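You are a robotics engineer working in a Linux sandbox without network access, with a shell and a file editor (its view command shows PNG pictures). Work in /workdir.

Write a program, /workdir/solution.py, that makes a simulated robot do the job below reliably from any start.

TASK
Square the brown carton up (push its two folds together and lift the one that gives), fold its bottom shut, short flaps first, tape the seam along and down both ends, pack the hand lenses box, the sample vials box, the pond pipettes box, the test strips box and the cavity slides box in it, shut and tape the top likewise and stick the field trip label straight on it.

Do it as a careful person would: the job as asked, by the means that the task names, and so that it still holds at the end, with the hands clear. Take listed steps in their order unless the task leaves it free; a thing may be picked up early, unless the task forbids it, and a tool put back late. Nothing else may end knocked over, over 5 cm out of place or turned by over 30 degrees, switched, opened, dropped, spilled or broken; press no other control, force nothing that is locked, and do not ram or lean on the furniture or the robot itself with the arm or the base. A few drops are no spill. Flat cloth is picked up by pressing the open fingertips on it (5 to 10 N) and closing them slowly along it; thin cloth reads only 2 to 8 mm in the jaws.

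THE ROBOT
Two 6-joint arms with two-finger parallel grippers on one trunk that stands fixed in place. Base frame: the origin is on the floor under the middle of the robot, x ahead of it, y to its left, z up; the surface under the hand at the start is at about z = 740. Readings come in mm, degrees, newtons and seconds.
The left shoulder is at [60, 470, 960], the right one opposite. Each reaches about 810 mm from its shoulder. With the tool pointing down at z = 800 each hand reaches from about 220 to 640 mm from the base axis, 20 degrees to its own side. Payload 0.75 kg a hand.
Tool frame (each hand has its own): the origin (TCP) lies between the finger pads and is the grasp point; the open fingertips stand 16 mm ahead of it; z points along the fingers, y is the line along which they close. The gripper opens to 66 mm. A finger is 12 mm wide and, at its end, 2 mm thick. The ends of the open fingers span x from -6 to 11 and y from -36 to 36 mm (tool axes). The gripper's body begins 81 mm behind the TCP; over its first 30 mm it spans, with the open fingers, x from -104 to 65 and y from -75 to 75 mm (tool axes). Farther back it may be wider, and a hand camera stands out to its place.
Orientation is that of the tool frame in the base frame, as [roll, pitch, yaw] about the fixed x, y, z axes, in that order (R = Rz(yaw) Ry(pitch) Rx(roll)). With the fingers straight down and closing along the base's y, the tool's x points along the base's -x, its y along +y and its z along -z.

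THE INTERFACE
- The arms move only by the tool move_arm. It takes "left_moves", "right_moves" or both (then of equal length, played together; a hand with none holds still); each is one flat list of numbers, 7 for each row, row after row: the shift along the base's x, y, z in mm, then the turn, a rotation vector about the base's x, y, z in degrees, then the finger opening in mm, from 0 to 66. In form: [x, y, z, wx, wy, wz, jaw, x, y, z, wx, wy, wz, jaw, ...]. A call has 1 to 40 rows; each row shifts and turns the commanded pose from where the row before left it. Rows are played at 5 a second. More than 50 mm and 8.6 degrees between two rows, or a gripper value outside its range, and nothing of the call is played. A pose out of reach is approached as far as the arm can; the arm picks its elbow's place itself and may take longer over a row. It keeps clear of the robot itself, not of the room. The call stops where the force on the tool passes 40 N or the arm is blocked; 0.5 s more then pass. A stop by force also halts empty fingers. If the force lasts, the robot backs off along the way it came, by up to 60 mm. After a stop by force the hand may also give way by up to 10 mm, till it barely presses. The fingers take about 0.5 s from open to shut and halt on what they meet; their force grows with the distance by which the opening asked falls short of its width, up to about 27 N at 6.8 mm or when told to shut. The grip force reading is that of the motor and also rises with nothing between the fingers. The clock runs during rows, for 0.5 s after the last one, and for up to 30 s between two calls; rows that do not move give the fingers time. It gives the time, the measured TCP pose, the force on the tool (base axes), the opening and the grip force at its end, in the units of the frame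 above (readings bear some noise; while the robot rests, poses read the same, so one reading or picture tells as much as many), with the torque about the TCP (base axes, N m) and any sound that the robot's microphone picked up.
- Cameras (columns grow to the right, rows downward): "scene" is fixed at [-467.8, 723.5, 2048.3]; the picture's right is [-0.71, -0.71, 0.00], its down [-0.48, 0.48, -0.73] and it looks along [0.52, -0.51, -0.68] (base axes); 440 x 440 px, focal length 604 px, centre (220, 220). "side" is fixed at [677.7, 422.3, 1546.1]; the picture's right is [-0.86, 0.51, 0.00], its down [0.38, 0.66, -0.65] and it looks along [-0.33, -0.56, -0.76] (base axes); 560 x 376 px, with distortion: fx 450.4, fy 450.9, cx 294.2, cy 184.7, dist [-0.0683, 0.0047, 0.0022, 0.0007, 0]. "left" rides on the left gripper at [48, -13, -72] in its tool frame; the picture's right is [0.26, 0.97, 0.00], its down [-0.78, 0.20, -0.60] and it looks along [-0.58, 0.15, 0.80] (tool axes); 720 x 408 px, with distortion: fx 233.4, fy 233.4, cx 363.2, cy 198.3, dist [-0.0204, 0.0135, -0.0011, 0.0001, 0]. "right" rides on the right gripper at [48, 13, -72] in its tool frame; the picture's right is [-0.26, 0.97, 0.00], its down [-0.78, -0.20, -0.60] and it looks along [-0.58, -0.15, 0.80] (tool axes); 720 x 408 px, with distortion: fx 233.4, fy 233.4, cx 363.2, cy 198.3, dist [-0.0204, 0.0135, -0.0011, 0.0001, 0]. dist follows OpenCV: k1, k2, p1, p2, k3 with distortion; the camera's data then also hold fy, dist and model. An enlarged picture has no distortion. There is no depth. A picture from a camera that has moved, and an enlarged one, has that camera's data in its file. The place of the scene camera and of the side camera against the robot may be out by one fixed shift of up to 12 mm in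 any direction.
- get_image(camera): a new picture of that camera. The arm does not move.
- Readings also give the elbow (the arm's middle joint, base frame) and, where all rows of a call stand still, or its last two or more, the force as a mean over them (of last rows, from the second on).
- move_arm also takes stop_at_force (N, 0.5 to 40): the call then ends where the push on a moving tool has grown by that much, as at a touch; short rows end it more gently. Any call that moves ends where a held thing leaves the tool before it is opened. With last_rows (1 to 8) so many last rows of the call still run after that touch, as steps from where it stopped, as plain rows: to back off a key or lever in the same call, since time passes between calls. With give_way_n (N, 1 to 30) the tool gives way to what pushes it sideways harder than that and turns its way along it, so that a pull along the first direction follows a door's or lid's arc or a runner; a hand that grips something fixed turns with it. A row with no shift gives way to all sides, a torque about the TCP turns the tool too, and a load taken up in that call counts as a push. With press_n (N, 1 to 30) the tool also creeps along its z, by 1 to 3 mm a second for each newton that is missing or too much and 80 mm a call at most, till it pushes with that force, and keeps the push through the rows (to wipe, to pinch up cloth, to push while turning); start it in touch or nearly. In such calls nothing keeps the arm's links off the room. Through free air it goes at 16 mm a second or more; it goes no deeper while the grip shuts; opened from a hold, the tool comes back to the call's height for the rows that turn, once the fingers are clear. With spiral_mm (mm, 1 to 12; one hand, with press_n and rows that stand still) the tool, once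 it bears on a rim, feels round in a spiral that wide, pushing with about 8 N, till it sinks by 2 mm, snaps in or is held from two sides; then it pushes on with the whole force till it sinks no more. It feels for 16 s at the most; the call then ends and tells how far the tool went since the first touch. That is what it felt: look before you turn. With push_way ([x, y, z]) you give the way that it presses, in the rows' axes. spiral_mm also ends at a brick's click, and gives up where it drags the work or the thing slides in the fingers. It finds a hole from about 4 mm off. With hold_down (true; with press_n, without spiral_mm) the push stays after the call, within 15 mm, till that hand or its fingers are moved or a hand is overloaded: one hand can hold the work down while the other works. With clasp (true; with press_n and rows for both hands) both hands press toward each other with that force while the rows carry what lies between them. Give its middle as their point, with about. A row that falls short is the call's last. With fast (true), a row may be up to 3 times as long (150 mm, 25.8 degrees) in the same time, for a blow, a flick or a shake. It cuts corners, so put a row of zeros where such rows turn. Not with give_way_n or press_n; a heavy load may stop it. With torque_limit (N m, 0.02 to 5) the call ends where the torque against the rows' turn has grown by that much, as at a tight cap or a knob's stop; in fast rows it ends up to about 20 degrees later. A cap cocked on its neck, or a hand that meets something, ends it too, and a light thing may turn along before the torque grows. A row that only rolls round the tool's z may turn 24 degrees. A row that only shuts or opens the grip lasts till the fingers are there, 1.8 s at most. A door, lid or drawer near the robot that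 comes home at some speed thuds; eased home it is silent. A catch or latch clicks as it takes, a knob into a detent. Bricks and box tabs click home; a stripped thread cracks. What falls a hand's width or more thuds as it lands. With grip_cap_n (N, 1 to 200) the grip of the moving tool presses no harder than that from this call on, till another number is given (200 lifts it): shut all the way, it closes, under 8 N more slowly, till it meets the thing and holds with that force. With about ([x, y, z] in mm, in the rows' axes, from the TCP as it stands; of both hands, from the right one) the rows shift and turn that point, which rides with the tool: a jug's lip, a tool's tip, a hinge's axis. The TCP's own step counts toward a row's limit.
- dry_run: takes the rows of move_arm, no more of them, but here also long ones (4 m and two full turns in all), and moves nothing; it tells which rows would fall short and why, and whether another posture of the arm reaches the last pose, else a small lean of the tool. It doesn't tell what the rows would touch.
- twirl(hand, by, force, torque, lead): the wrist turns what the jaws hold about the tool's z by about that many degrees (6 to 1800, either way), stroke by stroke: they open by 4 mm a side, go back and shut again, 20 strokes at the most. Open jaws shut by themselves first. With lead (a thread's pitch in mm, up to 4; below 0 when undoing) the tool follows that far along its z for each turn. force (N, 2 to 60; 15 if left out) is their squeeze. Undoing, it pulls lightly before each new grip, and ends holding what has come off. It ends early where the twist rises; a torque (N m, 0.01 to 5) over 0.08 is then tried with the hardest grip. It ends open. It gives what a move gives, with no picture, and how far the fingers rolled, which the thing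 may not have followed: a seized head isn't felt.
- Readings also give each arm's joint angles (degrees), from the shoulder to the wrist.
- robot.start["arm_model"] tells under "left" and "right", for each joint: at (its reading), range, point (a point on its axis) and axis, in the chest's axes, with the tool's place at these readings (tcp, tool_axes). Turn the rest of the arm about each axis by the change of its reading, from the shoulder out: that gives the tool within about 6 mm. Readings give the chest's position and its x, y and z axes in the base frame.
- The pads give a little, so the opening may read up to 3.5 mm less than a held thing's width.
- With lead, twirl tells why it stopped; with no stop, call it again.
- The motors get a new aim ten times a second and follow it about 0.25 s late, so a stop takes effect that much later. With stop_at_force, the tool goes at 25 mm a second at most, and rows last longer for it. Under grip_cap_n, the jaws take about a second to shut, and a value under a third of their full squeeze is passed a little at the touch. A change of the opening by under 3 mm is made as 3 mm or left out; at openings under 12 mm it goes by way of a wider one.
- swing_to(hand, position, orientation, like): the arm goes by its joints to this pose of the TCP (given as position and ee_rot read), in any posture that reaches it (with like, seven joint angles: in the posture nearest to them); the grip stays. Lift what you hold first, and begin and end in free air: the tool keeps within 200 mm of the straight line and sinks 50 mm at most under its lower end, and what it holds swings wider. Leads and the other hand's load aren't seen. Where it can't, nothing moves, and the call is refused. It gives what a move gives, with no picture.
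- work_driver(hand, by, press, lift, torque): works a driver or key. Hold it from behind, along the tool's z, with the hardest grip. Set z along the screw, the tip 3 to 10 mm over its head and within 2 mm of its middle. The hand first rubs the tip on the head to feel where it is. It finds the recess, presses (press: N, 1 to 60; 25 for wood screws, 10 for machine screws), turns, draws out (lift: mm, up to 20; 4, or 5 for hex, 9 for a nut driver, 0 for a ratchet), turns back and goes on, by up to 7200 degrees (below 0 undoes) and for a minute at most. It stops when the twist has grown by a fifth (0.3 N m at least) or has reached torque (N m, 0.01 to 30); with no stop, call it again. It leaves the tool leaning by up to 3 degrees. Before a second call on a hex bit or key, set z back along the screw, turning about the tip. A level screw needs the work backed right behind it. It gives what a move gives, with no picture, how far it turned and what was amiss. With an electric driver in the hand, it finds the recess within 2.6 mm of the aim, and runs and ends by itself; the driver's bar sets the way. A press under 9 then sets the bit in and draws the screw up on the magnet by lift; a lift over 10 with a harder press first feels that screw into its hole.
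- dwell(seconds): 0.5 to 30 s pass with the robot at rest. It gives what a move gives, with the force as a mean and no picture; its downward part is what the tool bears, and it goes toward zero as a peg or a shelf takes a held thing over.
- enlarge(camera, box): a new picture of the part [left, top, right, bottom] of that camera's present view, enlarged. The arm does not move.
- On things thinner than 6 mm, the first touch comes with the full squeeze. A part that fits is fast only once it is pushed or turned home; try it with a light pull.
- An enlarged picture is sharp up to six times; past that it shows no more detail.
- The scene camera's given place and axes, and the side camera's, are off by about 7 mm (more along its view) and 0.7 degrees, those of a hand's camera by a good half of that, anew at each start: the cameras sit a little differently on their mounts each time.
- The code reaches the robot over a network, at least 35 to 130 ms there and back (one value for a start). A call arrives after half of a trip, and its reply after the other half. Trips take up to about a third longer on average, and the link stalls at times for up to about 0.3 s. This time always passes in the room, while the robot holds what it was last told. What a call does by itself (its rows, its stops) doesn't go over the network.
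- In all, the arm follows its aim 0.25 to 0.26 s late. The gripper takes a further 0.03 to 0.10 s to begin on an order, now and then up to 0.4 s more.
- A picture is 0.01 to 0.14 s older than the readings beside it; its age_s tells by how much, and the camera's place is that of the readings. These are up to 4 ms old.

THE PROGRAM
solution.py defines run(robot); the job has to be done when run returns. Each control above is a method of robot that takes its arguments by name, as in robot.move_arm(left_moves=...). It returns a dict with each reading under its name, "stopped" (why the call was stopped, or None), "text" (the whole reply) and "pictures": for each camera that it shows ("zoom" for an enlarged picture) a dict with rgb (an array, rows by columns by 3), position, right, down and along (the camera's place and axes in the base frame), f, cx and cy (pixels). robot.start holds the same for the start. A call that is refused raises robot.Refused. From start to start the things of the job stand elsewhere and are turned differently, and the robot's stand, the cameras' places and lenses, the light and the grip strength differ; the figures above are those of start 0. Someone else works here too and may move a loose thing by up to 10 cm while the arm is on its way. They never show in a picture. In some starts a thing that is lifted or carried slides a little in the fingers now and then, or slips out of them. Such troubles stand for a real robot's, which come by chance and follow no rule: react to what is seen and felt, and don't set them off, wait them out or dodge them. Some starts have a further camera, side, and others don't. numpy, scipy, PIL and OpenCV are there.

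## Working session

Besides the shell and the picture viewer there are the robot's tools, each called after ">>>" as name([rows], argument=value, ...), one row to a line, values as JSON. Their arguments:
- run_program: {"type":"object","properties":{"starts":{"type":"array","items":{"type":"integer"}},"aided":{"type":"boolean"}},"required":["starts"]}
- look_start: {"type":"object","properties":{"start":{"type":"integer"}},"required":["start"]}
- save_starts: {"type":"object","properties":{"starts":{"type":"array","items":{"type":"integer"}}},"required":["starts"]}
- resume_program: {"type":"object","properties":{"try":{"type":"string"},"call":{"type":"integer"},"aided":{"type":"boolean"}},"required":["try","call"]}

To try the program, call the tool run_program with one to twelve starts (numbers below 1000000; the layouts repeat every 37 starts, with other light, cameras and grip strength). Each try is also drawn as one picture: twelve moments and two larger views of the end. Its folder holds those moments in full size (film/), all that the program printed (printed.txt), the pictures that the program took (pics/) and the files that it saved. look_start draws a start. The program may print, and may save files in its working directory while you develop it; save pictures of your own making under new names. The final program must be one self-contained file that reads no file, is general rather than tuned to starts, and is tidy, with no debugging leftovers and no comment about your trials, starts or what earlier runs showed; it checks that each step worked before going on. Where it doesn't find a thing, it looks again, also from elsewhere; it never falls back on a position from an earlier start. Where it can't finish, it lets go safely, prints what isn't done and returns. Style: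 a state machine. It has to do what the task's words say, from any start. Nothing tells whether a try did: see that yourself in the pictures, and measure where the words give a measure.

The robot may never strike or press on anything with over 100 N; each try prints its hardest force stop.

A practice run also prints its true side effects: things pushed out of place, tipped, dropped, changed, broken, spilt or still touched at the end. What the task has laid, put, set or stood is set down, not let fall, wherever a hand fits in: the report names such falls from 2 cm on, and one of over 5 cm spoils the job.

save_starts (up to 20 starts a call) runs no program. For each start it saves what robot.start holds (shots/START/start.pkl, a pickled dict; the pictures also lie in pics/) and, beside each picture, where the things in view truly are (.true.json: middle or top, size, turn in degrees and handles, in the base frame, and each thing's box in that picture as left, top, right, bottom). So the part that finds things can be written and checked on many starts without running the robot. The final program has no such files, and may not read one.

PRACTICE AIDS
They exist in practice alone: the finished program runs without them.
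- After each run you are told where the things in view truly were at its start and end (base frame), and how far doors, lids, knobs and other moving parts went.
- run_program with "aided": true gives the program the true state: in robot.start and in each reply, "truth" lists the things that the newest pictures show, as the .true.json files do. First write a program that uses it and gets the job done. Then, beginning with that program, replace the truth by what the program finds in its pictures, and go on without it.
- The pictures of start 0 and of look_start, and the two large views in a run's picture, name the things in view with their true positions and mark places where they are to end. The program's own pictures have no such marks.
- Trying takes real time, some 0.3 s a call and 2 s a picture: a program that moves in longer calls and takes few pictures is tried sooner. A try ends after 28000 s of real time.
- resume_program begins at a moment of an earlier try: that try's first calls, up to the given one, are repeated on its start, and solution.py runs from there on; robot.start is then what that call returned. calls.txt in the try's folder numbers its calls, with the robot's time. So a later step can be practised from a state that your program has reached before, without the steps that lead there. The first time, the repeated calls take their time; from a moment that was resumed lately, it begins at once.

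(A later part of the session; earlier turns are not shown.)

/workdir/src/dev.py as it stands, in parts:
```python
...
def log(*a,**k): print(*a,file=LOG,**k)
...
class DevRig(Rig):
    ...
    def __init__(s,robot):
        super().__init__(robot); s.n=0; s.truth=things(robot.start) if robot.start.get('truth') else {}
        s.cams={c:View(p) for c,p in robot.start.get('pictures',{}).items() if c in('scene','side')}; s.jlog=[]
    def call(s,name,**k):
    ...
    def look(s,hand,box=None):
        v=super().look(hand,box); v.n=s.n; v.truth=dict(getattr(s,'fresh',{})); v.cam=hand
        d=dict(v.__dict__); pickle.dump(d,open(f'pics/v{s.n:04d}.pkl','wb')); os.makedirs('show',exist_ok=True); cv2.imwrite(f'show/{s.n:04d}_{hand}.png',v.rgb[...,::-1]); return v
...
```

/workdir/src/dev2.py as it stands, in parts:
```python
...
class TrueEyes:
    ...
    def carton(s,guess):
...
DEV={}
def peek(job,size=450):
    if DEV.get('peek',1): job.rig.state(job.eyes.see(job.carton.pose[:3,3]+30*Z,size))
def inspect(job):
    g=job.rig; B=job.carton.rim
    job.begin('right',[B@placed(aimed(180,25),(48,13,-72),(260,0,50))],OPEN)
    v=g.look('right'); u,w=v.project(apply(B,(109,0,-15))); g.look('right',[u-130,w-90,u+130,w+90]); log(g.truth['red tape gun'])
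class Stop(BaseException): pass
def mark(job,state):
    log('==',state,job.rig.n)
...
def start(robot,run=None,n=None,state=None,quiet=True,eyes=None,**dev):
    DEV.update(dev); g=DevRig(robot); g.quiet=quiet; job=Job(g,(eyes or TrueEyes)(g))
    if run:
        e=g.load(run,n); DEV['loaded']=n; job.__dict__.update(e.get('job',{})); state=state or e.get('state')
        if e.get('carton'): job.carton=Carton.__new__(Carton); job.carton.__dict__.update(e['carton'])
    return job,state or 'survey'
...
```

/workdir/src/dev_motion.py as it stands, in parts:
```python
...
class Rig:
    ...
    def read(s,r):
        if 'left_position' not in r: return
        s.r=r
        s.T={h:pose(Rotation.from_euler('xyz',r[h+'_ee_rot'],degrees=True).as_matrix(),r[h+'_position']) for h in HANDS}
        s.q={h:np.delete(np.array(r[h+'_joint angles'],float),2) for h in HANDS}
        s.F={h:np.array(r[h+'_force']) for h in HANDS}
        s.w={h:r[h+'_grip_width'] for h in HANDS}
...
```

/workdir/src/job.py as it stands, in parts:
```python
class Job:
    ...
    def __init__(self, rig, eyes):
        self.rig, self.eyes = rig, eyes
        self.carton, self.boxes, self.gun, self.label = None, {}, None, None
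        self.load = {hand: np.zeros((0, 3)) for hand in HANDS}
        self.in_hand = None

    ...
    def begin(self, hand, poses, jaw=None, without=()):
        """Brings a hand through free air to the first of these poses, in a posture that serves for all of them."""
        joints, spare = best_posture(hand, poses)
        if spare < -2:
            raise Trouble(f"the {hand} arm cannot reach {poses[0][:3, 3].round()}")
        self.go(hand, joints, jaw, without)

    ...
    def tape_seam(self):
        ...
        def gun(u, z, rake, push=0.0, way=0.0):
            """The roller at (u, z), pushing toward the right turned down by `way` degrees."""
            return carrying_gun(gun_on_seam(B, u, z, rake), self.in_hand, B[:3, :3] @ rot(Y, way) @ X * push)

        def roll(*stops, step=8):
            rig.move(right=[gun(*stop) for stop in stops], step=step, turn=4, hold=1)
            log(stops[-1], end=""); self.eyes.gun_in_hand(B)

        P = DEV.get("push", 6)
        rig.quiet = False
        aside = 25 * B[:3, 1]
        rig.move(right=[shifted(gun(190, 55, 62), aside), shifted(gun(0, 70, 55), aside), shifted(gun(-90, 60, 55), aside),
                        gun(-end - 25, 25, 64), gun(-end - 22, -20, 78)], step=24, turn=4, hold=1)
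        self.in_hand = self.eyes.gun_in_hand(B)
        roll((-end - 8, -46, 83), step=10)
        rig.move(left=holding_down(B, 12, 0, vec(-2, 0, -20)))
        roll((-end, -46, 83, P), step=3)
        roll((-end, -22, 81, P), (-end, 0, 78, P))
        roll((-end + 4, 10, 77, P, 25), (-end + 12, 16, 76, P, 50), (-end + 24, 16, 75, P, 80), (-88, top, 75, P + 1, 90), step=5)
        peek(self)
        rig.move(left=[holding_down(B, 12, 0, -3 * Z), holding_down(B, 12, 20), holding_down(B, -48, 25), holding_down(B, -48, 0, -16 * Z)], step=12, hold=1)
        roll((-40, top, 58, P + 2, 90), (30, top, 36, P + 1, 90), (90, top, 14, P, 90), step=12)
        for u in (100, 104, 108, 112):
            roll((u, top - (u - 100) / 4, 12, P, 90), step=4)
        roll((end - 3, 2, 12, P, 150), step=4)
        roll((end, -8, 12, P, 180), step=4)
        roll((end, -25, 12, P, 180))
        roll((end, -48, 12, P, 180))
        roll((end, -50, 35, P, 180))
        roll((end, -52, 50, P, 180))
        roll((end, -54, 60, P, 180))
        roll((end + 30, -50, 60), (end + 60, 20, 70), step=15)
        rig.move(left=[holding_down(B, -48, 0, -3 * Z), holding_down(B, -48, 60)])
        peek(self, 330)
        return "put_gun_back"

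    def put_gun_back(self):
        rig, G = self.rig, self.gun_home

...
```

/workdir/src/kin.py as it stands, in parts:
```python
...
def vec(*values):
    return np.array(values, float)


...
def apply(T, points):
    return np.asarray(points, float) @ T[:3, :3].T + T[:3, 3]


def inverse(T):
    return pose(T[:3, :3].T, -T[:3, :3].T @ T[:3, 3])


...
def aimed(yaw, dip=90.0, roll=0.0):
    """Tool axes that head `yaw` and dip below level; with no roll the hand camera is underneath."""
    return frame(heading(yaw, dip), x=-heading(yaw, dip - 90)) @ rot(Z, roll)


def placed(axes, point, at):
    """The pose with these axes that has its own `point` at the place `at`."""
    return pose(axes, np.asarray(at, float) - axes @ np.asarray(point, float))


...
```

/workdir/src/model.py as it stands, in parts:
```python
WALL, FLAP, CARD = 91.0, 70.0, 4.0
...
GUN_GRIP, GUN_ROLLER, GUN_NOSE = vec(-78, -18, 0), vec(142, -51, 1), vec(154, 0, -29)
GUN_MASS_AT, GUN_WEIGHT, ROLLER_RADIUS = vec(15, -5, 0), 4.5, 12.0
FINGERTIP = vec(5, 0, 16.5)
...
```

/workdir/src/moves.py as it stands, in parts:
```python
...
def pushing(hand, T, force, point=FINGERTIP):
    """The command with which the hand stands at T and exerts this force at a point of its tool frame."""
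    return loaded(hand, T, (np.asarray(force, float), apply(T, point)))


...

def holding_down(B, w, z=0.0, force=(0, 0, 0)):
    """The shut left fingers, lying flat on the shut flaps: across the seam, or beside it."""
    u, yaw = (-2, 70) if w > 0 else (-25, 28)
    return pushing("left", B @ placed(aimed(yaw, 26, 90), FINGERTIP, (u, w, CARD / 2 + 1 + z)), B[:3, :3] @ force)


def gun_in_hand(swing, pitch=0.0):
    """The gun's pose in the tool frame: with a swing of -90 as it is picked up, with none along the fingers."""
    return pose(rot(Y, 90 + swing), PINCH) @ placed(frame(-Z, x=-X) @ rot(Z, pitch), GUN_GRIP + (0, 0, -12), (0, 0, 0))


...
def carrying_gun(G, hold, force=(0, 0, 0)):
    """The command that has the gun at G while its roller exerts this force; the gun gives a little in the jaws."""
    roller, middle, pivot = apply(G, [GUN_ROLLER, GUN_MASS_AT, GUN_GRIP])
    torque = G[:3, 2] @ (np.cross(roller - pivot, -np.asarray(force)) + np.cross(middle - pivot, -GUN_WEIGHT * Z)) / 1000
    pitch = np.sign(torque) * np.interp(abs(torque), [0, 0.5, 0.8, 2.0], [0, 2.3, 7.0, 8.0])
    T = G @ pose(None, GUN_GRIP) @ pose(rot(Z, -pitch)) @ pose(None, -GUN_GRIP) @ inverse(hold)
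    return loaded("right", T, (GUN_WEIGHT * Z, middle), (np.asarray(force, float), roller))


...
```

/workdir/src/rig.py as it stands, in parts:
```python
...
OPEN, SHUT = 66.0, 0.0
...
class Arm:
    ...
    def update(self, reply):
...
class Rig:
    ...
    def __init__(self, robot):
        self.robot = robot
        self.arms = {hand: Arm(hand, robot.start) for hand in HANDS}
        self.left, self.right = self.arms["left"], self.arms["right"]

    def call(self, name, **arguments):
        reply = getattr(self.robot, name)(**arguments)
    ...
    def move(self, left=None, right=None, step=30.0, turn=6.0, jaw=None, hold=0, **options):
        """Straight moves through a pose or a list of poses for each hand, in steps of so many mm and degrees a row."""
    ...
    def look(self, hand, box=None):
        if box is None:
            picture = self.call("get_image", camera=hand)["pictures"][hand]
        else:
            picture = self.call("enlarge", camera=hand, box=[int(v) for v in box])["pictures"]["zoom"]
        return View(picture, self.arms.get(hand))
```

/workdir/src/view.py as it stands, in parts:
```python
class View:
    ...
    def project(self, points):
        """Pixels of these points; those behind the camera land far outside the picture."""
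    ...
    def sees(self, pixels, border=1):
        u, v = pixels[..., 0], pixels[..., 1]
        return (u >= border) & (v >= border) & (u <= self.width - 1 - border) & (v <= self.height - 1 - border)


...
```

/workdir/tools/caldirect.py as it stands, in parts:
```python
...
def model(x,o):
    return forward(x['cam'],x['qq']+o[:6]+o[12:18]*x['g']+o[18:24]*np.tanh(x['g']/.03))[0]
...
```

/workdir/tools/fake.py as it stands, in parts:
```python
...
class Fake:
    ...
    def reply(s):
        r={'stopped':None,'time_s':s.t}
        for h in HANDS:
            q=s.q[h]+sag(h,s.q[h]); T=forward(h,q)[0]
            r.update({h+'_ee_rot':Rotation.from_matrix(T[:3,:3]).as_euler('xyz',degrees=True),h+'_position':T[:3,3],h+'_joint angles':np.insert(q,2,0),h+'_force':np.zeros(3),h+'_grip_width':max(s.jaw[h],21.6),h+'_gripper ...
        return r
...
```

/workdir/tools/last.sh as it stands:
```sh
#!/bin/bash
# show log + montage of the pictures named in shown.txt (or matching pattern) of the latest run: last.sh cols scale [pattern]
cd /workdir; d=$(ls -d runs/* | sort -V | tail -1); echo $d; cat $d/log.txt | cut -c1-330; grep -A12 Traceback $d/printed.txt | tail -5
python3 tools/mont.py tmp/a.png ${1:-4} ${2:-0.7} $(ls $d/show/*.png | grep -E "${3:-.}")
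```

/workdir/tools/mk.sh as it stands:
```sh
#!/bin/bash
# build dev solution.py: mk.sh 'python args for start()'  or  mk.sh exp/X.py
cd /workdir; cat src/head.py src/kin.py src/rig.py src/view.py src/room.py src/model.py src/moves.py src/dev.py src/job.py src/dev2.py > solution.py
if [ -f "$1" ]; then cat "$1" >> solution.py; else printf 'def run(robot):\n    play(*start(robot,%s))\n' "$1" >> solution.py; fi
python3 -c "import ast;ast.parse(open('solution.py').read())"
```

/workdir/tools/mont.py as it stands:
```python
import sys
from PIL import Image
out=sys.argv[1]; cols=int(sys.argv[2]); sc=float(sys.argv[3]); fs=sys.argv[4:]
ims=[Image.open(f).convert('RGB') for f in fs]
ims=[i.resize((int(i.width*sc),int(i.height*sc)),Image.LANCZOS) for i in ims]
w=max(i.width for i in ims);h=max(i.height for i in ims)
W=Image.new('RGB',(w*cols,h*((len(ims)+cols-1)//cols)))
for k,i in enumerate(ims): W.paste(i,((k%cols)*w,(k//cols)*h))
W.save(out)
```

View /workdir/tmp/a.png

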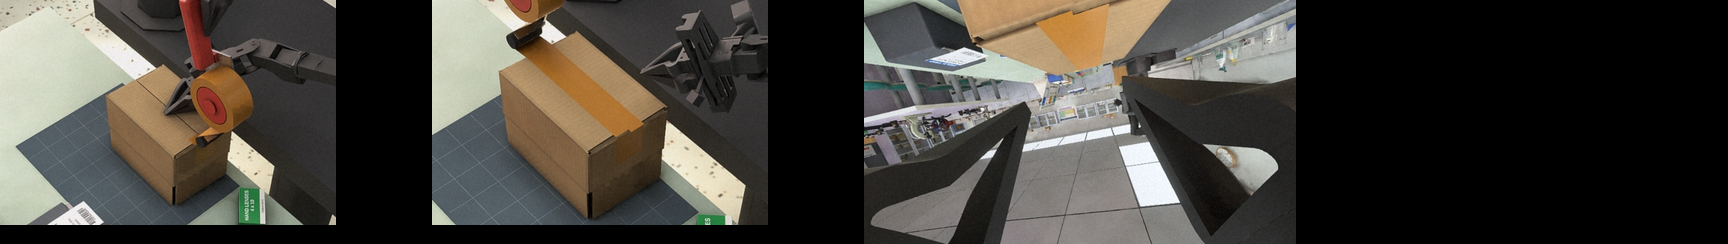

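```bash
cd /workdir && python3 - <<'E'
import re
s=open('src/job.py').read()
a=s.index("        roll((-end, -22, 81, P), (-end, 0, 78, P))")
b=s.index("        roll((end + 30, -50, 60), (end + 60, 20, 70), step=15)")
s=s[:a]+'''        roll((-end, -22, 81, P), (-end, -4, 78, P))
        low = np.clip(-4 - apply(inverse(B) @ rig.right.pose @ self.in_hand, GUN_ROLLER)[2], -3, 8)
        log("low", low)
        roll((-118, 5 + low, 77, 5, 15), (-113, 9 + low, 77, 4, 30), (-108, 13 + low, 76, 3.5, 40), step=4)
        roll((-102, top + low, 76, 3.5, 55), step=4)
        roll((-92, top + low / 2, 75, 5, 70), (-86, top, 75, P, 85), step=4)
        peek(self)
        rig.move(left=[holding_down(B, 12, 0, -3 * Z), holding_down(B, 12, 20), holding_down(B, -48, 25), holding_down(B, -48, 0, -16 * Z)], step=12, hold=1)
        roll((-40, top, 58, P + 2, 90), (30, top, 36, P + 1, 90), (90, top, 14, P, 90), step=12)
        roll((104, top, 12, 3.5, 90), step=4)
        roll((118, 10, 12, 2.5, 90), step=4)
        roll((127, 2, 12), step=4)
        roll((end, 0, 12, P, 180), step=4)
        peek(self, 300)
        roll((end, -25, 12, P, 180))
        roll((end, -48, 12, P, 180))
        roll((end, -50, 35, P, 180))
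        roll((end, -52, 50, P, 180))
        roll((end, -54, 60, P, 180))
        peek(self, 300)
'''+s[b:]
open('src/job.py','w').write(s)
s=open('src/model.py').read()
s=s.replace("vec(15, -5, 0), 4.5, 12.0","vec(15, -5, 0), 6.0, 12.0")
open('src/model.py','w').write(s)
s=open('src/moves.py').read()
s=s.replace("[0, 0.5, 0.8, 2.0], [0, 2.3, 7.0, 8.0]","[0, 0.55, 0.85, 2.0], [0, 2.0, 5.8, 6.5]")
open('src/moves.py','w').write(s)
s=open('src/rig.py').read()
s=s.replace('''            picture = self.call("enlarge", camera=hand, box=[int(v) for v in box])["pictures"]["zoom"]''','''            box = np.clip(box, 0, self.sizes[hand] * 2)
            picture = self.call("enlarge", camera=hand, box=[int(v) for v in box])["pictures"]["zoom"]''')
s=s.replace('''        self.left, self.right = self.arms["left"], self.arms["right"]
''','''        self.left, self.right = self.arms["left"], self.arms["right"]
        self.sizes = {camera: np.shape(picture["rgb"])[1::-1] for camera, picture in robot.start["pictures"].items()}
''')
open('src/rig.py','w').write(s)
s=open('src/dev.py').read()
s=s.replace("        super().__init__(robot); s.n=0;","        robot.start.setdefault('pictures',{}); super().__init__(robot); s.sizes.update(left=(720,408),right=(720,408),scene=(440,440),side=(560,376)); s.n=0;")
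open('src/dev.py','w').write(s)
s=open('src/dev2.py').read()
s=s.replace("job.begin('right',[B@placed(aimed(180,25),(48,13,-72),(260,0,50))],OPEN)","job.begin('right',[B@placed(aimed(180,35,180),(48,13,-72),(290,0,40))],OPEN)")
open('src/dev2.py','w').write(s)
E
sed -i "s/'stopped':None,'time_s':s.t}/'stopped':None,'time_s':s.t,'pictures':{}}/" tools/fake.py
tools/mk.sh "'066_start8',135"
```

```text
(no output)
```

>>> resume_program(try="066_start8", call=135, aided=true)

```text
start 8: the program crashed; ended at 277 s after 55 calls; force stops 0; side effects: pond box front bottom is still touched; picture: runs/068_start8/film.png
truly, at the start (base frame, mm): brown carton middle [390.0, -133.0, 743.0], turned -90.0 degrees; hand lenses box middle [283.0, 62.0, 756.0], turned -134.0 degrees; brown carton inside top [350.0, -133.0, 815.0], turned -90.0 degrees; sample vials box middle [438.0, 75.0, 757.0], turned 179.0 degrees; pond pipettes box middle [421.0, 240.0, 754.0], turned -88.0 degrees; test strips box middle [286.0, 250.0, 753.0], turned -109.0 degrees; cavity slides box middle [590.0, 115.0, 751.0], turned 120.0 degrees; field trip label middle [598.0, -108.0, 815.0], turned -90.0 degrees; brown carton back wall middle [390.0, -273.0, 752.0], turned to 178.0 degrees (shut 90.0, open 0.0); brown carton back top flap middle [471.0, -273.0, 752.0], turned to 0.0 degrees (shut 90.0, open 0.0); brown carton front top flap middle [471.0, -133.0, 743.0], turned to 0.0 degrees (shut 90.0, open 0.0); brown carton left wall middle [390.0, -98.0, 750.0], turned to 2.0 degrees (shut 90.0, open 0.0); brown carton back bottom flap middle [309.0, -273.0, 752.0], turned to 0.0 degrees (shut 90.0, open 0.0); brown carton left top flap middle [467.0, -98.0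, 750.0], turned to 0.0 degrees (shut 90.0, open 0.0); brown carton front bottom flap middle [309.0, -133.0, 743.0], turned to 0.0 degrees (shut 90.0, open 0.0); brown carton left bottom flap middle [313.0, -98.0, 750.0], turned to 0.0 degrees (shut 90.0, open 0.0)
truly, at the end (base frame, mm): brown carton middle [246.0, -155.0, 920.0], turned -91.0 degrees; hand lenses box middle [283.0, 62.0, 756.0], turned -134.0 degrees; brown carton inside top [318.0, -156.0, 958.0], turned -91.0 degrees; sample vials box middle [438.0, 75.0, 757.0], turned 179.0 degrees; pond pipettes box middle [421.0, 240.0, 754.0], turned -88.0 degrees; test strips box middle [286.0, 250.0, 753.0], turned -109.0 degrees; cavity slides box middle [590.0, 115.0, 751.0], turned 120.0 degrees; field trip label middle [598.0, -108.0, 815.0], turned -90.0 degrees; brown carton front bottom flap middle [283.0, -155.0, 965.0], turned to 90.3 degrees (shut 90.0, open 0.0); brown carton left bottom flap middle [318.0, -88.0, 961.0], turned to 89.9 degrees (shut 90.0, open 0.0); brown carton left wall middle [319.0, -52.0, 919.0], turned to 87.4 degrees (shut 90.0, open 0.0); brown carton back bottom flap middle [355.0, -163.0, 963.0], turned to 90.3 degrees (shut 90.0, open 0.0); brown carton right bottom flap middle [319.0, -230.0, 960.0], turned to 89.9 degrees (shut 90.0, open 0.0); brown carton front top flap middle [244.0, -154.0, 839.0], turned to 0.0 degrees (shut 90.0, open 0.0); brown carton right top flap middle [314.0, -265.0, 840.0], turned to -0.0 degrees (shut 90.0, open 0.0); brown carton back wall middle [389.0, -163.0, 917.0], turned to 92.6 degrees (shut 90.0, open 0.0)
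truly, parts that move: brown carton back wall turns from 90 (shut) to 0 (open) degrees: 178 at the start, 92.6 to 178 on the way, 92.6 at the end; brown carton back top flap turns from 90 (shut) to 0 (open) degrees: 0 at the start, 0 to 0 on the way, 0 at the end; brown carton front top flap turns from 90 (shut) to 0 (open) degrees: 0 at the start, 0 to 1 on the way, 0 at the end; brown carton left wall turns from 90 (shut) to 0 (open) degrees: 2 at the start, 2 to 87.4 on the way, 87.4 at the end; brown carton back bottom flap turns from 90 (shut) to 0 (open) degrees: 0 at the start, 0 to 90.3 on the way, 90.3 at the end; brown carton left top flap turns from 90 (shut) to 0 (open) degrees: 0 at the start, 0 to 0 on the way, 0 at the end; brown carton front bottom flap turns from 90 (shut) to 0 (open) degrees: 0 at the start, 0 to 90.4 on the way, 90.3 at the end; brown carton left bottom flap turns from 90 (shut) to 0 (open) degrees: 0 at the start, 0 to 90 on the way, 89.9 at the end
Traceback (most recent call last):
  File "solution.py", line 1181, in run
    play(*start(robot,'066_start8',135))
    ~~~~^^^^^^^^^^^^^^^^^^^^^^^^^^^^^^^^
  File "solution.py", line 1177, in play
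    try: job.run(state)
         ~~~~~~~^^^^^^^
  File "solution.py", line 1106, in run
    state = getattr(self, state)()
  File "solution.py", line 1100, in put_gun_back
    inspect(self)
    ~~~~~~~^^^^^^
  File "solution.py", line 1164, in inspect
    v=g.look('right'); u,w=v.project(apply(B,(109,0,-15))); g.look('right',[u-130,w-90,u+130,w+90]); log(g.truth['red tape gun'])
                                                            ~~~~~~^^^^^^^^^^^^^^^^^^^^^^^^^^^^^^^^^
  File "solution.py", line 787, in look
    v=super().look(hand,box); v.n=s.n; v.truth=dict(getattr(s,'fresh',{})); v.cam=hand
  File "solution.py", line 362, in look
    picture = self.call("enlarge", camera=hand, box=[int(v) for v in box])["pictures"]["zoom"]
              ~~~~~~~~~^^^^^^^^^^^^^^^^^^^^^^^^^^^^^^^^^^^^^^^^^^^^^^^^^^^
  File "solution.py", line 777, in call
    s.n+=1; r=super().call(name,**k); s.reply=r
              ~~~~~~~~~~~~^^^^^^^^^^
  File "solution.py", line 260, in call
    reply = getattr(self.robot, name)(**arguments)
Refused: the box must be [left, top, right, bottom]
```

```bash
cd /workdir && tools/last.sh 3 0.9
```

```text
runs/068_start8
== tape_seam 135
136 t213 r p[ 305.   -29.6 1120.3] e[-0.5  1.  -9.6] F[ -5. -13. -11.] w21.6 
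   gun pivot [ 6.8  0.2 15.7] swing 20.2 pitch -0.9 w 21.6 roller [-142.7    1.2  -22.4] carton [244.0, -152.0, 858.0]
138 t215 r p[ 304.4  -22.8 1097.1] e[ 0.1  0.8 -8.9] F[ -5. -14. -10.] w21.6 
(-129.0, -46, 83)   gun pivot [ 7.1  0.6 15.6] swing 19.9 pitch -0.8 w 21.6 roller [-128.4    2.7  -46. ] carton [244.0, -152.0, 858.0]
140 t216 l p[ 320.3 -148.   912.5] e[ 8.7 -6.3 44.9] F[ -0. -10.  25.] w0.0 
141 t218 r p[ 307.4  -32.  1098. ] e[-6.2  6.4 -5.1] F[ -6. -10. -12.] w22.7  heard=rip
(-121.0, -46, 83, 6)   gun pivot [ 7.5  1.8 16.4] swing 19.8 pitch 5.5 w 22.7 roller [-118.9    5.2  -46.1] carton [247.0, -152.0, 858.0]
143 t220 r p[ 305.9  -51.  1137.2] e[-7.   8.6 -7.6] F[ 7. 22.  5.] w22.7  heard=rip
(-121.0, -4, 78, 6)   gun pivot [ 7.5  0.9 17.6] swing 20.3 pitch 6.3 w 22.7 roller [-122.2    2.3   -7.6] carton [247.0, -152.0, 858.0]
low 2.0506825301993103
145 t222 r p[ 306.5  -73.3 1157. ] e[-0.9  3.7 -4.1] F[ 6. 14.  6.] w21.8 
(-108, np.float64(15.05068253019931), 76, 3.5, 40)   gun pivot [ 7.1  0.5 17.6] swing 20.4 pitch 1.7 w 21.8 roller [-106.7    2.4   12.9] carton [247.0, -152.0, 858.0]
147 t224 r p[ 306.1  -79.6 1157.3] e[-0.3  2.4 -4.3] F[ 6. 12.  6.] w21.6 
(-102, np.float64(16.05068253019931), 76, 3.5, 55)   gun pivot [ 7.8  0.4 17.8] swing 20.3 pitch 1.1 w 21.6 roller [-100.7    2.1   12.9] carton [247.0, -152.0, 858.0]
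149 t226 r p[ 303.8  -98.  1155.9] e[-0.2  1.8  0.4] F[ 5. 10.  7.] w21.6  heard=rip
(-86, 14.0, 75, 6, 85)   gun pivot [ 7.4  0.3 17.6] swing 20.3 pitch 0.9 w 21.6 roller [-88.9   0.2  12.6] carton [247.0, -152.0, 858.0]
   TRUTH {'brown carton': ([247.0, -152.0, 858.0], -90.0, 90), 'red tape gun': ([315.0, -55.0, 1067.0], 89.0, 90)} Bb=90 Bw=93 Fb=90 Lb=90 Lw=87 Rb=90 Rw=87
153 t231 l p[ 256.8 -116.9  912.7] e[ 4.7 -5.8 31.9] F[-1.  8. 20.] w0.0 
154 t238 r p[ 299.7 -466.  1007.3] e[-1.7  1.7 -0.4] F[-2.  6.  1.] w22.1  heard=rip, rip, rip, rip, rip
(90, 14.0, 14, 6, 90)   gun pivot [ 9.  -1.  17.3] swing 19.5 pitch 3.7 w 22.1 roller [86.2 -1.1 13.4] carton [247.0, -152.0, 858.0]
156 t240 r p[ 300.9 -483.9  998.4] e[-1.   0.8 -2.2] F[-3.  5. -1.] w21.8 
(104, 14.0, 12, 3.5, 90)   gun pivot [ 8.4 -1.  18. ] swing 19.5 pitch 1.1 w 21.8 roller [100.7  -0.1  12.5] carton [248.0, -152.0, 858.0]
158 t242 r p[ 300.8 -498.9  993.7] e[-1.2 -0.3 -3.2] F[-3.  5. -3.] w21.6 
(118, 10, 12, 2.5, 90)   gun pivot [ 8.4 -0.8 17.8] swing 19.9 pitch -0.5 w 21.6 roller [117.4   0.3   3.8] carton [248.0, -152.0, 858.0]
160 t243 r p[ 301.2 -506.9  986.2] e[-1.1  0.8 -3.4] F[-2.  5. -3.] w21.6 
(127, 2, 12)   gun pivot [ 8.7 -1.7 17.8] swing 19.3 pitch -0.9 w 21.6 roller [122.9   2.9   2.8] carton [248.0, -152.0, 858.0]
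162 t245 r p[ 300.2 -495.8  983.8] e[-1.1  0.1 -2.5] F[ 0. -1. -0.] w21.6 
(121.0, 0, 12, 6, 180)   gun pivot [ 8.9 -1.6 18.5] swing 19.6 pitch -1.7 w 21.6 roller [106.3  -3.5  15.2] carton [248.0, -152.0, 858.0]
   TRUTH {'brown carton': ([248.0, -152.0, 858.0], -90.0, 90), 'red tape gun': ([310.0, -396.0, 988.0], 90.0, 90)} Bb=90 Bw=93 Fb=90 Ft=0 Lb=90 Lw=87 Rb=90
166 t247 r p[ 300.6 -494.8  961.4] e[-0.4  0.9  0.2] F[ 0. -1.  4.] w21.8 
(121.0, -25, 12, 6, 180)   gun pivot [ 8.8 -1.4 17.4] swing 19.2 pitch 1.6 w 21.8 roller [101.9  -2.7  11.8] carton [248.0, -152.0, 858.0]
168 t248 r p[ 299.8 -493.8  939.5] e[-0.9  1.7  1.3] F[ 0. -2.  8.] w22.7 
(121.0, -48, 12, 6, 180)   gun pivot [ 8.9 -0.  16.9] swing 19.4 pitch 5.9 w 22.7 roller [98.1 -5.2 12.3] carton [248.0, -152.0, 858.0]
170 t252 r p[ 303.2 -444.1 1026.2] e[0.8 1.8 6.3] F[-1. -3.  2.] w22.7  heard=rip
(121.0, -50, 35, 6, 180)   gun pivot [ 8.4 -0.1 16.6] swing 20.0 pitch 6.0 w 22.7 roller [74.6  2.3 11.8] carton [248.0, -152.0, 858.0]
172 t254 r p[ 305.  -392.  1072.7] e[ 2.7  4.1 12.1] F[-2. -2.  6.] w23.0  heard=rip
(121.0, -52, 50, 6, 180)   gun pivot [ 8.3  0.1 17. ] swing 19.7 pitch 6.3 w 23.0 roller [53.4  9.9 12.4] carton [248.0, -152.0, 858.0]
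174 t256 r p[ 302.2 -352.7 1098.3] e[ 1.4  5.  19.2] F[ 0. -4. 12.] w23.0  heard=rip
(121.0, -54, 60, 6, 180)   gun pivot [ 8.3  0.5 16.4] swing 19.5 pitch 6.1 w 23.0 roller [41.1 11.7 12.4] carton [248.0, -152.0, 858.0]
   TRUTH {'brown carton': ([248.0, -152.0, 858.0], -90.0, 90), 'red tape gun': ([318.0, -270.0, 1048.0], 85.0, 87)} Bb=90 Bw=93 Fb=90 Ft=0 Lb=90 Lw=87 Rb=90
178 t259 r p[ 302.5 -387.3 1155.7] e[ 0.9 -1.7 -7. ] F[ -4.  -1. -11.] w22.1  heard=rip
(181.0, 20, 70)   gun pivot [ 6.8 -0.7 17.8] swing 19.3 pitch -4.4 w 22.1 roller [195.2   2.9  13.4] carton [248.0, -152.0, 858.0]
180 t261 l p[ 256.2 -118.4  967.2] e[ 0.3  1.  -7. ] F[-0. -2. -5.] w0.0 
   TRUTH {'brown carton': ([246.0, -152.0, 913.0], -91.0, 91), 'red tape gun': ([315.0, -342.0, 1069.0], 88.0, 90)} Bb=90 Bw=93 Fb=90 Ft=0 Lb=90 Lw=87 Rb=90
== put_gun_back 182
SAVED 182
183 t263 r p[ 497.2 -526.4 1027.5] e[-2.2  0.2 -8.2] F[-9.  1. -6.] w21.6  heard=snap
   gun pivot [ 9.  -0.8 18.3] swing 25.3 pitch -0.7 w 21.6 roller [ 533.4 -556.8  789. ] carton [246.0, -153.0, 914.0]
185 t269 r p[ 368.8 -549.7  772.2] e[-1.5 -0.3 -0.8] F[-6.  0.  3.] w21.6 
186 t271 r p[ 368.8 -550.2  772.1] e[-1.5 -0.8 -0.9] F[ 1. -1. -0.] w44.8 
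187 t272 r p[ 369.4 -549.1  879.3] e[-0.8  0.3  0.3] F[ 1.  0. -5.] w44.8 
188 t276 r p[ 300.  -413.2  862.3] e[-0.8  0.8 -1.1] F[ 2. -0.  2.] w65.8 
  File "solution.py", line 1177, in play
    try: job.run(state)
         ~~~~~~~^^^^^^^
  File "solution.py", line 1106, in run
    state = getattr(self, state)()
```

View /workdir/tmp/a.png

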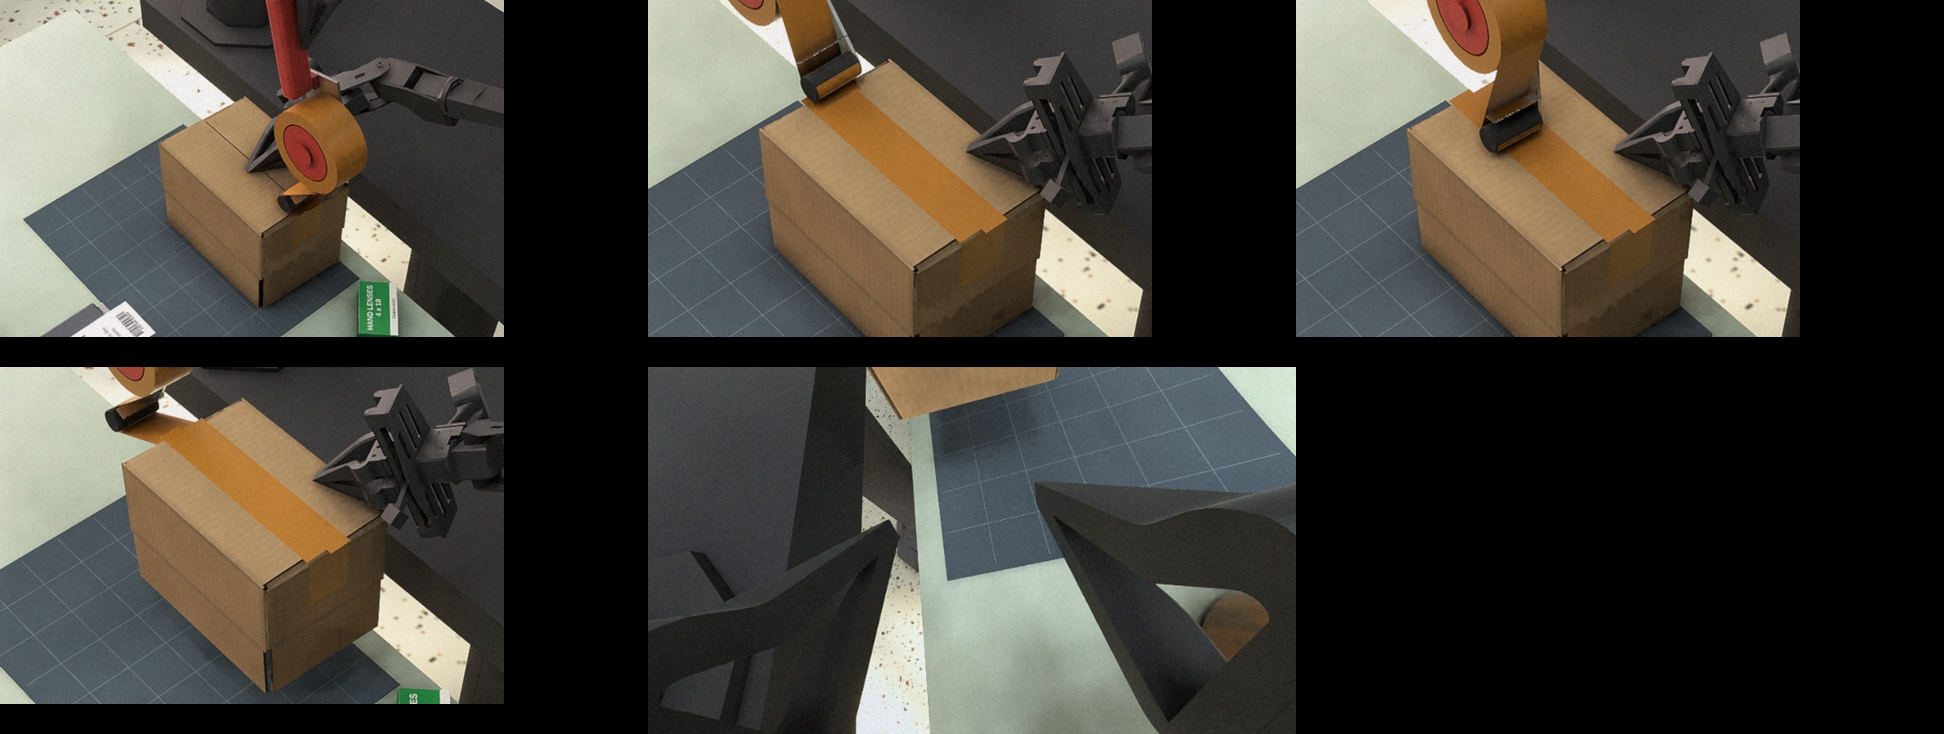

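```bash
cd /workdir && python3 - <<'E'
s=open('src/job.py').read()
a=s.index("        roll((-end - 8, -46, 83), step=10)")
b=s.index("        return \"put_gun_back\"")
s=s[:a]+'''        roll((-end - 8, -46, 83), step=10)
        rig.move(left=holding_down(B, 12, 0, vec(-1, 0, -14)))
        roll((-end, -46, 83, P), step=3)
        roll((-end, -22, 81, P), (-end, -4, 78, P))
        low = np.clip(-4 - apply(inverse(B) @ rig.right.pose @ self.in_hand, GUN_ROLLER)[2], -3, 8)
        log("low", low)
        roll((-118, 5 + low, 77, P, 15), (-113, 9 + low, 77, P, 30), (-108, 13 + low, 76, P, 40), (-102, top + low, 76, P, 55),
             (-92, top + low / 2, 75, 5, 70), (-86, top, 75, 6, 85), step=4)
        peek(self)
        rig.move(left=[holding_down(B, 12, 0, -3 * Z), holding_down(B, 12, 20), holding_down(B, -48, 25), holding_down(B, -48, 0, -12 * Z)], step=12, hold=1)
        roll((-40, top, 58, 6, 90), (30, top, 36, 6, 90), (90, top, 14, 6, 90), step=12)
        roll((104, top, 12, 3.5, 90), (118, 9, 12, 2.5, 90), (126, 0, 12), (126, -10, 12), step=4)
        roll((end, -13, 12, P, 180), step=4)
        roll((end, -25, 16, P, 180))
        roll((end, -50, 25, P, 180))
        peek(self, 300)
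        roll((end, -52, 45, P, 180))
        roll((end, -54, 54, P, 180))
        roll((end + 2, -54, 62, P, 180))
        peek(self, 300)
        roll((end + 30, -50, 60), (end + 60, 20, 70), step=15)
        rig.move(left=[holding_down(B, -48, 0, -3 * Z), holding_down(B, -48, 60)])
        peek(self, 330)
'''+s[b:]
s=s.replace('P = DEV.get("push", 6)','P = DEV.get("push", 3.7)')
open('src/job.py','w').write(s)
s=open('src/moves.py').read()
a=s.index("def holding_down"); b=s.index("def gun_in_hand")
s=s[:a]+'''def holding_down(B, w, z=0.0, force=(0, 0, 0)):
    """The shut left fingers, lying flat on the shut flaps: across the seam, or beside it."""
    u, yaw, dip = (-2, 70, 22.5) if w > 0 else (-25, 28, 20)
    T = B @ placed(aimed(yaw, dip, 90), FINGERTIP, (u, w, CARD / 2 + 25 - dip + z))
    return pushing("left", T, B[:3, :3] @ force, vec(5, 0, -25))


'''+s[b:]
open('src/moves.py','w').write(s)
s=open('src/dev2.py').read()
a=s.index("def inspect"); b=s.index("class Stop")
s=s[:a]+'''def inspect(job):
    g=job.rig; B=job.carton.rim
    job.begin('right',[B@placed(aimed(180,65,180),(48,13,-72),(250,0,40))],OPEN)
    v=g.look('right'); u,w=v.project(apply(B,(109,0,-15))); log(u,w)
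    if v.sees(vec(u,w)): g.look('right',[u-130,w-90,u+130,w+90])
'''+s[b:]
open('src/dev2.py','w').write(s)
E
tools/mk.sh "'066_start8',135"
```

```text
(no output)
```

>>> resume_program(try="066_start8", call=135, aided=true)

```text
start 8: the program ran to its end; ended at 271 s after 46 calls; force stops 0; side effects: none; picture: runs/069_start8/film.png
truly, at the start (base frame, mm): brown carton middle [390.0, -133.0, 743.0], turned -90.0 degrees; hand lenses box middle [283.0, 62.0, 756.0], turned -134.0 degrees; brown carton inside top [350.0, -133.0, 815.0], turned -90.0 degrees; sample vials box middle [438.0, 75.0, 757.0], turned 179.0 degrees; pond pipettes box middle [421.0, 240.0, 754.0], turned -88.0 degrees; test strips box middle [286.0, 250.0, 753.0], turned -109.0 degrees; cavity slides box middle [590.0, 115.0, 751.0], turned 120.0 degrees; field trip label middle [598.0, -108.0, 815.0], turned -90.0 degrees; brown carton back wall middle [390.0, -273.0, 752.0], turned to 178.0 degrees (shut 90.0, open 0.0); brown carton back top flap middle [471.0, -273.0, 752.0], turned to 0.0 degrees (shut 90.0, open 0.0); brown carton front top flap middle [471.0, -133.0, 743.0], turned to 0.0 degrees (shut 90.0, open 0.0); brown carton left wall middle [390.0, -98.0, 750.0], turned to 2.0 degrees (shut 90.0, open 0.0); brown carton back bottom flap middle [309.0, -273.0, 752.0], turned to 0.0 degrees (shut 90.0, open 0.0); brown carton left top flap middle [467.0, -98.0, 750.0], turned to 0.0 degrees (shut 90.0, open 0.0); brown carton front bottom flap middle [309.0, -133.0, 743.0], turned to 0.0 degrees (shut 90.0, open 0.0); brown carton left bottom flap middle [313.0, -98.0, 750.0], turned to 0.0 degrees (shut 90.0, open 0.0)
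truly, at the end (base frame, mm): brown carton middle [252.0, -153.0, 858.0], turned -89.0 degrees; hand lenses box middle [283.0, 62.0, 756.0], turned -134.0 degrees; brown carton inside top [324.0, -151.0, 898.0], turned -89.0 degrees; sample vials box middle [438.0, 75.0, 757.0], turned 179.0 degrees; pond pipettes box middle [421.0, 240.0, 754.0], turned -88.0 degrees; test strips box middle [286.0, 250.0, 753.0], turned -109.0 degrees; cavity slides box middle [590.0, 115.0, 751.0], turned 120.0 degrees; field trip label middle [598.0, -108.0, 815.0], turned -90.0 degrees; brown carton front bottom flap middle [288.0, -152.0, 904.0], turned to 89.9 degrees (shut 90.0, open 0.0); brown carton left bottom flap middle [321.0, -83.0, 900.0], turned to 89.7 degrees (shut 90.0, open 0.0); brown carton back bottom flap middle [360.0, -157.0, 904.0], turned to 89.4 degrees (shut 90.0, open 0.0); brown carton right bottom flap middle [327.0, -226.0, 900.0], turned to 89.7 degrees (shut 90.0, open 0.0); brown carton left wall middle [322.0, -48.0, 858.0], turned to 87.4 degrees (shut 90.0, open 0.0); brown carton right wall middle [326.0, -261.0, 858.0], turned to 87.4 degrees (shut 90.0, open 0.0); brown carton right top flap middle [326.0, -261.0, 781.0], turned to -0.0 degrees (shut 90.0, open 0.0); brown carton back wall middle [396.0, -156.0, 858.0], turned to 92.6 degrees (shut 90.0, open 0.0)
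truly, parts that move: brown carton back wall turns from 90 (shut) to 0 (open) degrees: 178 at the start, 92.6 to 178 on the way, 92.6 at the end; brown carton back top flap turns from 90 (shut) to 0 (open) degrees: 0 at the start, 0 to 0 on the way, 0 at the end; brown carton front top flap turns from 90 (shut) to 0 (open) degrees: 0 at the start, -1.1 to 0 on the way, -1 at the end; brown carton left wall turns from 90 (shut) to 0 (open) degrees: 2 at the start, 2 to 87.4 on the way, 87.4 at the end; brown carton back bottom flap turns from 90 (shut) to 0 (open) degrees: 0 at the start, 0 to 90.3 on the way, 89.4 at the end; brown carton left top flap turns from 90 (shut) to 0 (open) degrees: 0 at the start, 0 to 0 on the way, 0 at the end; brown carton front bottom flap turns from 90 (shut) to 0 (open) degrees: 0 at the start, 0 to 90.2 on the way, 89.9 at the end; brown carton left bottom flap turns from 90 (shut) to 0 (open) degrees: 0 at the start, 0 to 90 on the way, 89.7 at the end
```

```bash
cd /workdir && tools/last.sh 3 0.9 | sed 's/np.float64//g; s/gun pivot \[[^]]*\]//'
```

```text
runs/069_start8
== tape_seam 135
136 t213 r p[ 305.   -29.6 1120.3] e[-0.5  1.  -9.6] F[ -5. -13. -11.] w21.6 
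    swing 20.2 pitch -0.9 w 21.6 roller [-142.7    1.2  -22.4] carton [244.0, -152.0, 858.0]
138 t215 r p[ 304.4  -22.6 1097.6] e[ 0.2  1.  -8.4] F[ -5. -13. -10.] w21.6 
(-129.0, -46, 83)    swing 19.9 pitch -0.6 w 21.6 roller [-128.9    2.7  -45.1] carton [244.0, -152.0, 858.0]
140 t216 l p[ 317.4 -148.5  912.8] e[ 6.5 -2.1 28.9] F[-0. -6. 16.] w0.0 
141 t218 r p[ 305.6  -29.1 1099.1] e[-4.5  6.7 -5. ] F[ -4.  -8. -10.] w21.8 
(-121.0, -46, 83, 3.7)    swing 19.5 pitch 2.7 w 21.8 roller [-120.4    3.9  -45. ] carton [246.0, -152.0, 858.0]
143 t220 r p[ 304.1  -50.3 1137.6] e[-5.4  6.7 -8. ] F[ 7. 20.  4.] w22.1 
(-121.0, -4, 78, 3.7)    swing 19.5 pitch 2.9 w 22.1 roller [-120.7    4.    -6.4] carton [246.0, -152.0, 858.0]
low 1.7458412093584457
145 t224 r p[ 303.4  -96.9 1154.8] e[-0.6  2.9 -0.7] F[ 5. 12.  7.] w21.8  heard=rip
(-86, 14.0, 75, 6, 85)    swing 20.2 pitch 1.5 w 21.8 roller [-91.3   0.4  12.5] carton [246.0, -152.0, 858.0]
   TRUTH {'brown carton': ([246.0, -152.0, 858.0], -90.0, 90), 'red tape gun': ([315.0, -54.0, 1067.0], 89.0, 90)} Bb=90 Bw=93 Fb=90 Lb=90 Lw=87 Rb=90 Rw=87
149 t229 l p[ 256.5 -116.3  914.4] e[ 3.  -3.1 21.5] F[-3.  6. 18.] w0.0  heard=rip
150 t236 r p[ 301.5 -464.9 1007.8] e[0.1 2.8 0.1] F[-2.  6.  2.] w22.1  heard=rip, rip, rip, rip, rip
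(90, 14.0, 14, 6, 90)    swing 19.2 pitch 3.1 w 22.1 roller [87.1  1.4 12.1] carton [249.0, -153.0, 858.0]
152 t240 r p[ 301.2 -505.   973.7] e[-1.1  1.6 -3.9] F[ 1. -1. -1.] w21.6 
(126, -10, 12)    swing 19.2 pitch -1.7 w 21.6 roller [122.7   3.  -11.5] carton [249.0, -153.0, 858.0]
154 t242 r p[ 301.9 -500.9  969.8] e[ 0.4 -2.8 -3.5] F[-0. -6. -1.] w22.4  heard=rip
(121.0, -13, 12, 3.7, 180)    swing 17.8 pitch -5.8 w 22.4 roller [120.7  10.1 -16.9] carton [250.0, -153.0, 858.0]
156 t243 r p[ 301.3 -494.   974.9] e[-0.4 -2.1 -2.1] F[ 3. -8. -9.] w22.7 
(121.0, -25, 16, 3.7, 180)    swing 17.9 pitch -5.9 w 22.7 roller [119.9   8.1 -28. ] carton [250.0, -153.0, 858.0]
158 t244 r p[ 302.1 -475.9  982.2] e[-0.1 -1.8 -3.3] F[ 4. -8. -7.] w22.7 
(121.0, -50, 25, 3.7, 180)    swing 17.5 pitch -6.1 w 22.7 roller [120.7  10.9 -54.2] carton [250.0, -153.0, 858.0]
   TRUTH {'brown carton': ([250.0, -153.0, 858.0], -90.0, 90), 'red tape gun': ([316.0, -382.0, 957.0], 87.0, 89)} Bb=90 Bw=93 Fb=90 Ft=-1 Lb=90 Lw=87 Rb=90
162 t248 r p[ 301.2 -419.6 1042.9] e[-1.8 -3.1 -4.3] F[-0. -4. -9.] w22.7 
(121.0, -52, 45, 3.7, 180)    swing 17.6 pitch -6.3 w 22.7 roller [121.4  11.  -52.8] carton [250.0, -153.0, 858.0]
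164 t250 r p[ 303.1 -389.3 1063. ] e[ 0.7 -5.4 -3.7] F[ 2. -6. -7.] w22.7  heard=snap
(121.0, -54, 54, 3.7, 180)    swing 17.5 pitch -6.3 w 22.7 roller [122.9  15.9 -52.9] carton [252.0, -153.0, 858.0]
166 t251 r p[ 304.  -362.1 1079.2] e[ 2.5 -7.  -1.9] F[ 1. -7. -5.] w22.7 
(123.0, -54, 62, 3.7, 180)    swing 17.8 pitch -6.2 w 22.7 roller [126.8  17.2 -50.1] carton [253.0, -153.0, 858.0]
   TRUTH {'brown carton': ([253.0, -153.0, 858.0], -89.0, 90), 'red tape gun': ([320.0, -302.0, 1003.0], 82.0, 87)} Bb=89 Bw=93 Fb=90 Ft=-1 Lb=90 Lw=87 Rb=90
170 t254 r p[ 304.3 -385.9 1156.5] e[ 2.6 -0.3 -6.2] F[-4. -1. -9.] w22.7 
(181.0, 20, 70)    swing 17.5 pitch -6.3 w 22.7 roller [201.2  10.   14.9] carton [253.0, -153.0, 858.0]
172 t256 l p[ 256.4 -116.8  971.2] e[ 0.8  2.  -5.4] F[-0. -1. -6.] w0.0 
   TRUTH {'brown carton': ([252.0, -153.0, 858.0], -89.0, 90), 'red tape gun': ([318.0, -343.0, 1069.0], 83.0, 89)} Bb=89 Bw=93 Fb=90 Lb=90 Lw=87 Rb=90 Rw=87
== put_gun_back 174
SAVED 174
175 t258 r p[ 498.7 -526.6 1025.9] e[-0.7 -0.  -9.7] F[-9.  2. -6.] w21.8 
    swing 21.9 pitch -2.6 w 21.8 roller [ 548.8 -560.7  793.8] carton [252.0, -153.0, 858.0]
177 t264 r p[ 369.7 -547.9  771.3] e[-0.5  1.5 -1.7] F[-5.  0.  4.] w21.6 
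178 t266 r p[ 369.7 -548.1  771.1] e[-0.5  1.3 -1.9] F[ 2. -1.  0.] w44.8 
179 t267 r p[ 370.8 -547.8  878.6] e[ 0.6  1.6 -0.4] F[ 1. -0. -6.] w44.8 
180 t271 r p[ 301.8 -417.5  859.2] e[1.  1.  0.7] F[ 7. -2. -3.] w65.8 
-47.908611937735714 -1703.7096738248474
== turn_upright 181
SAVED 181
```

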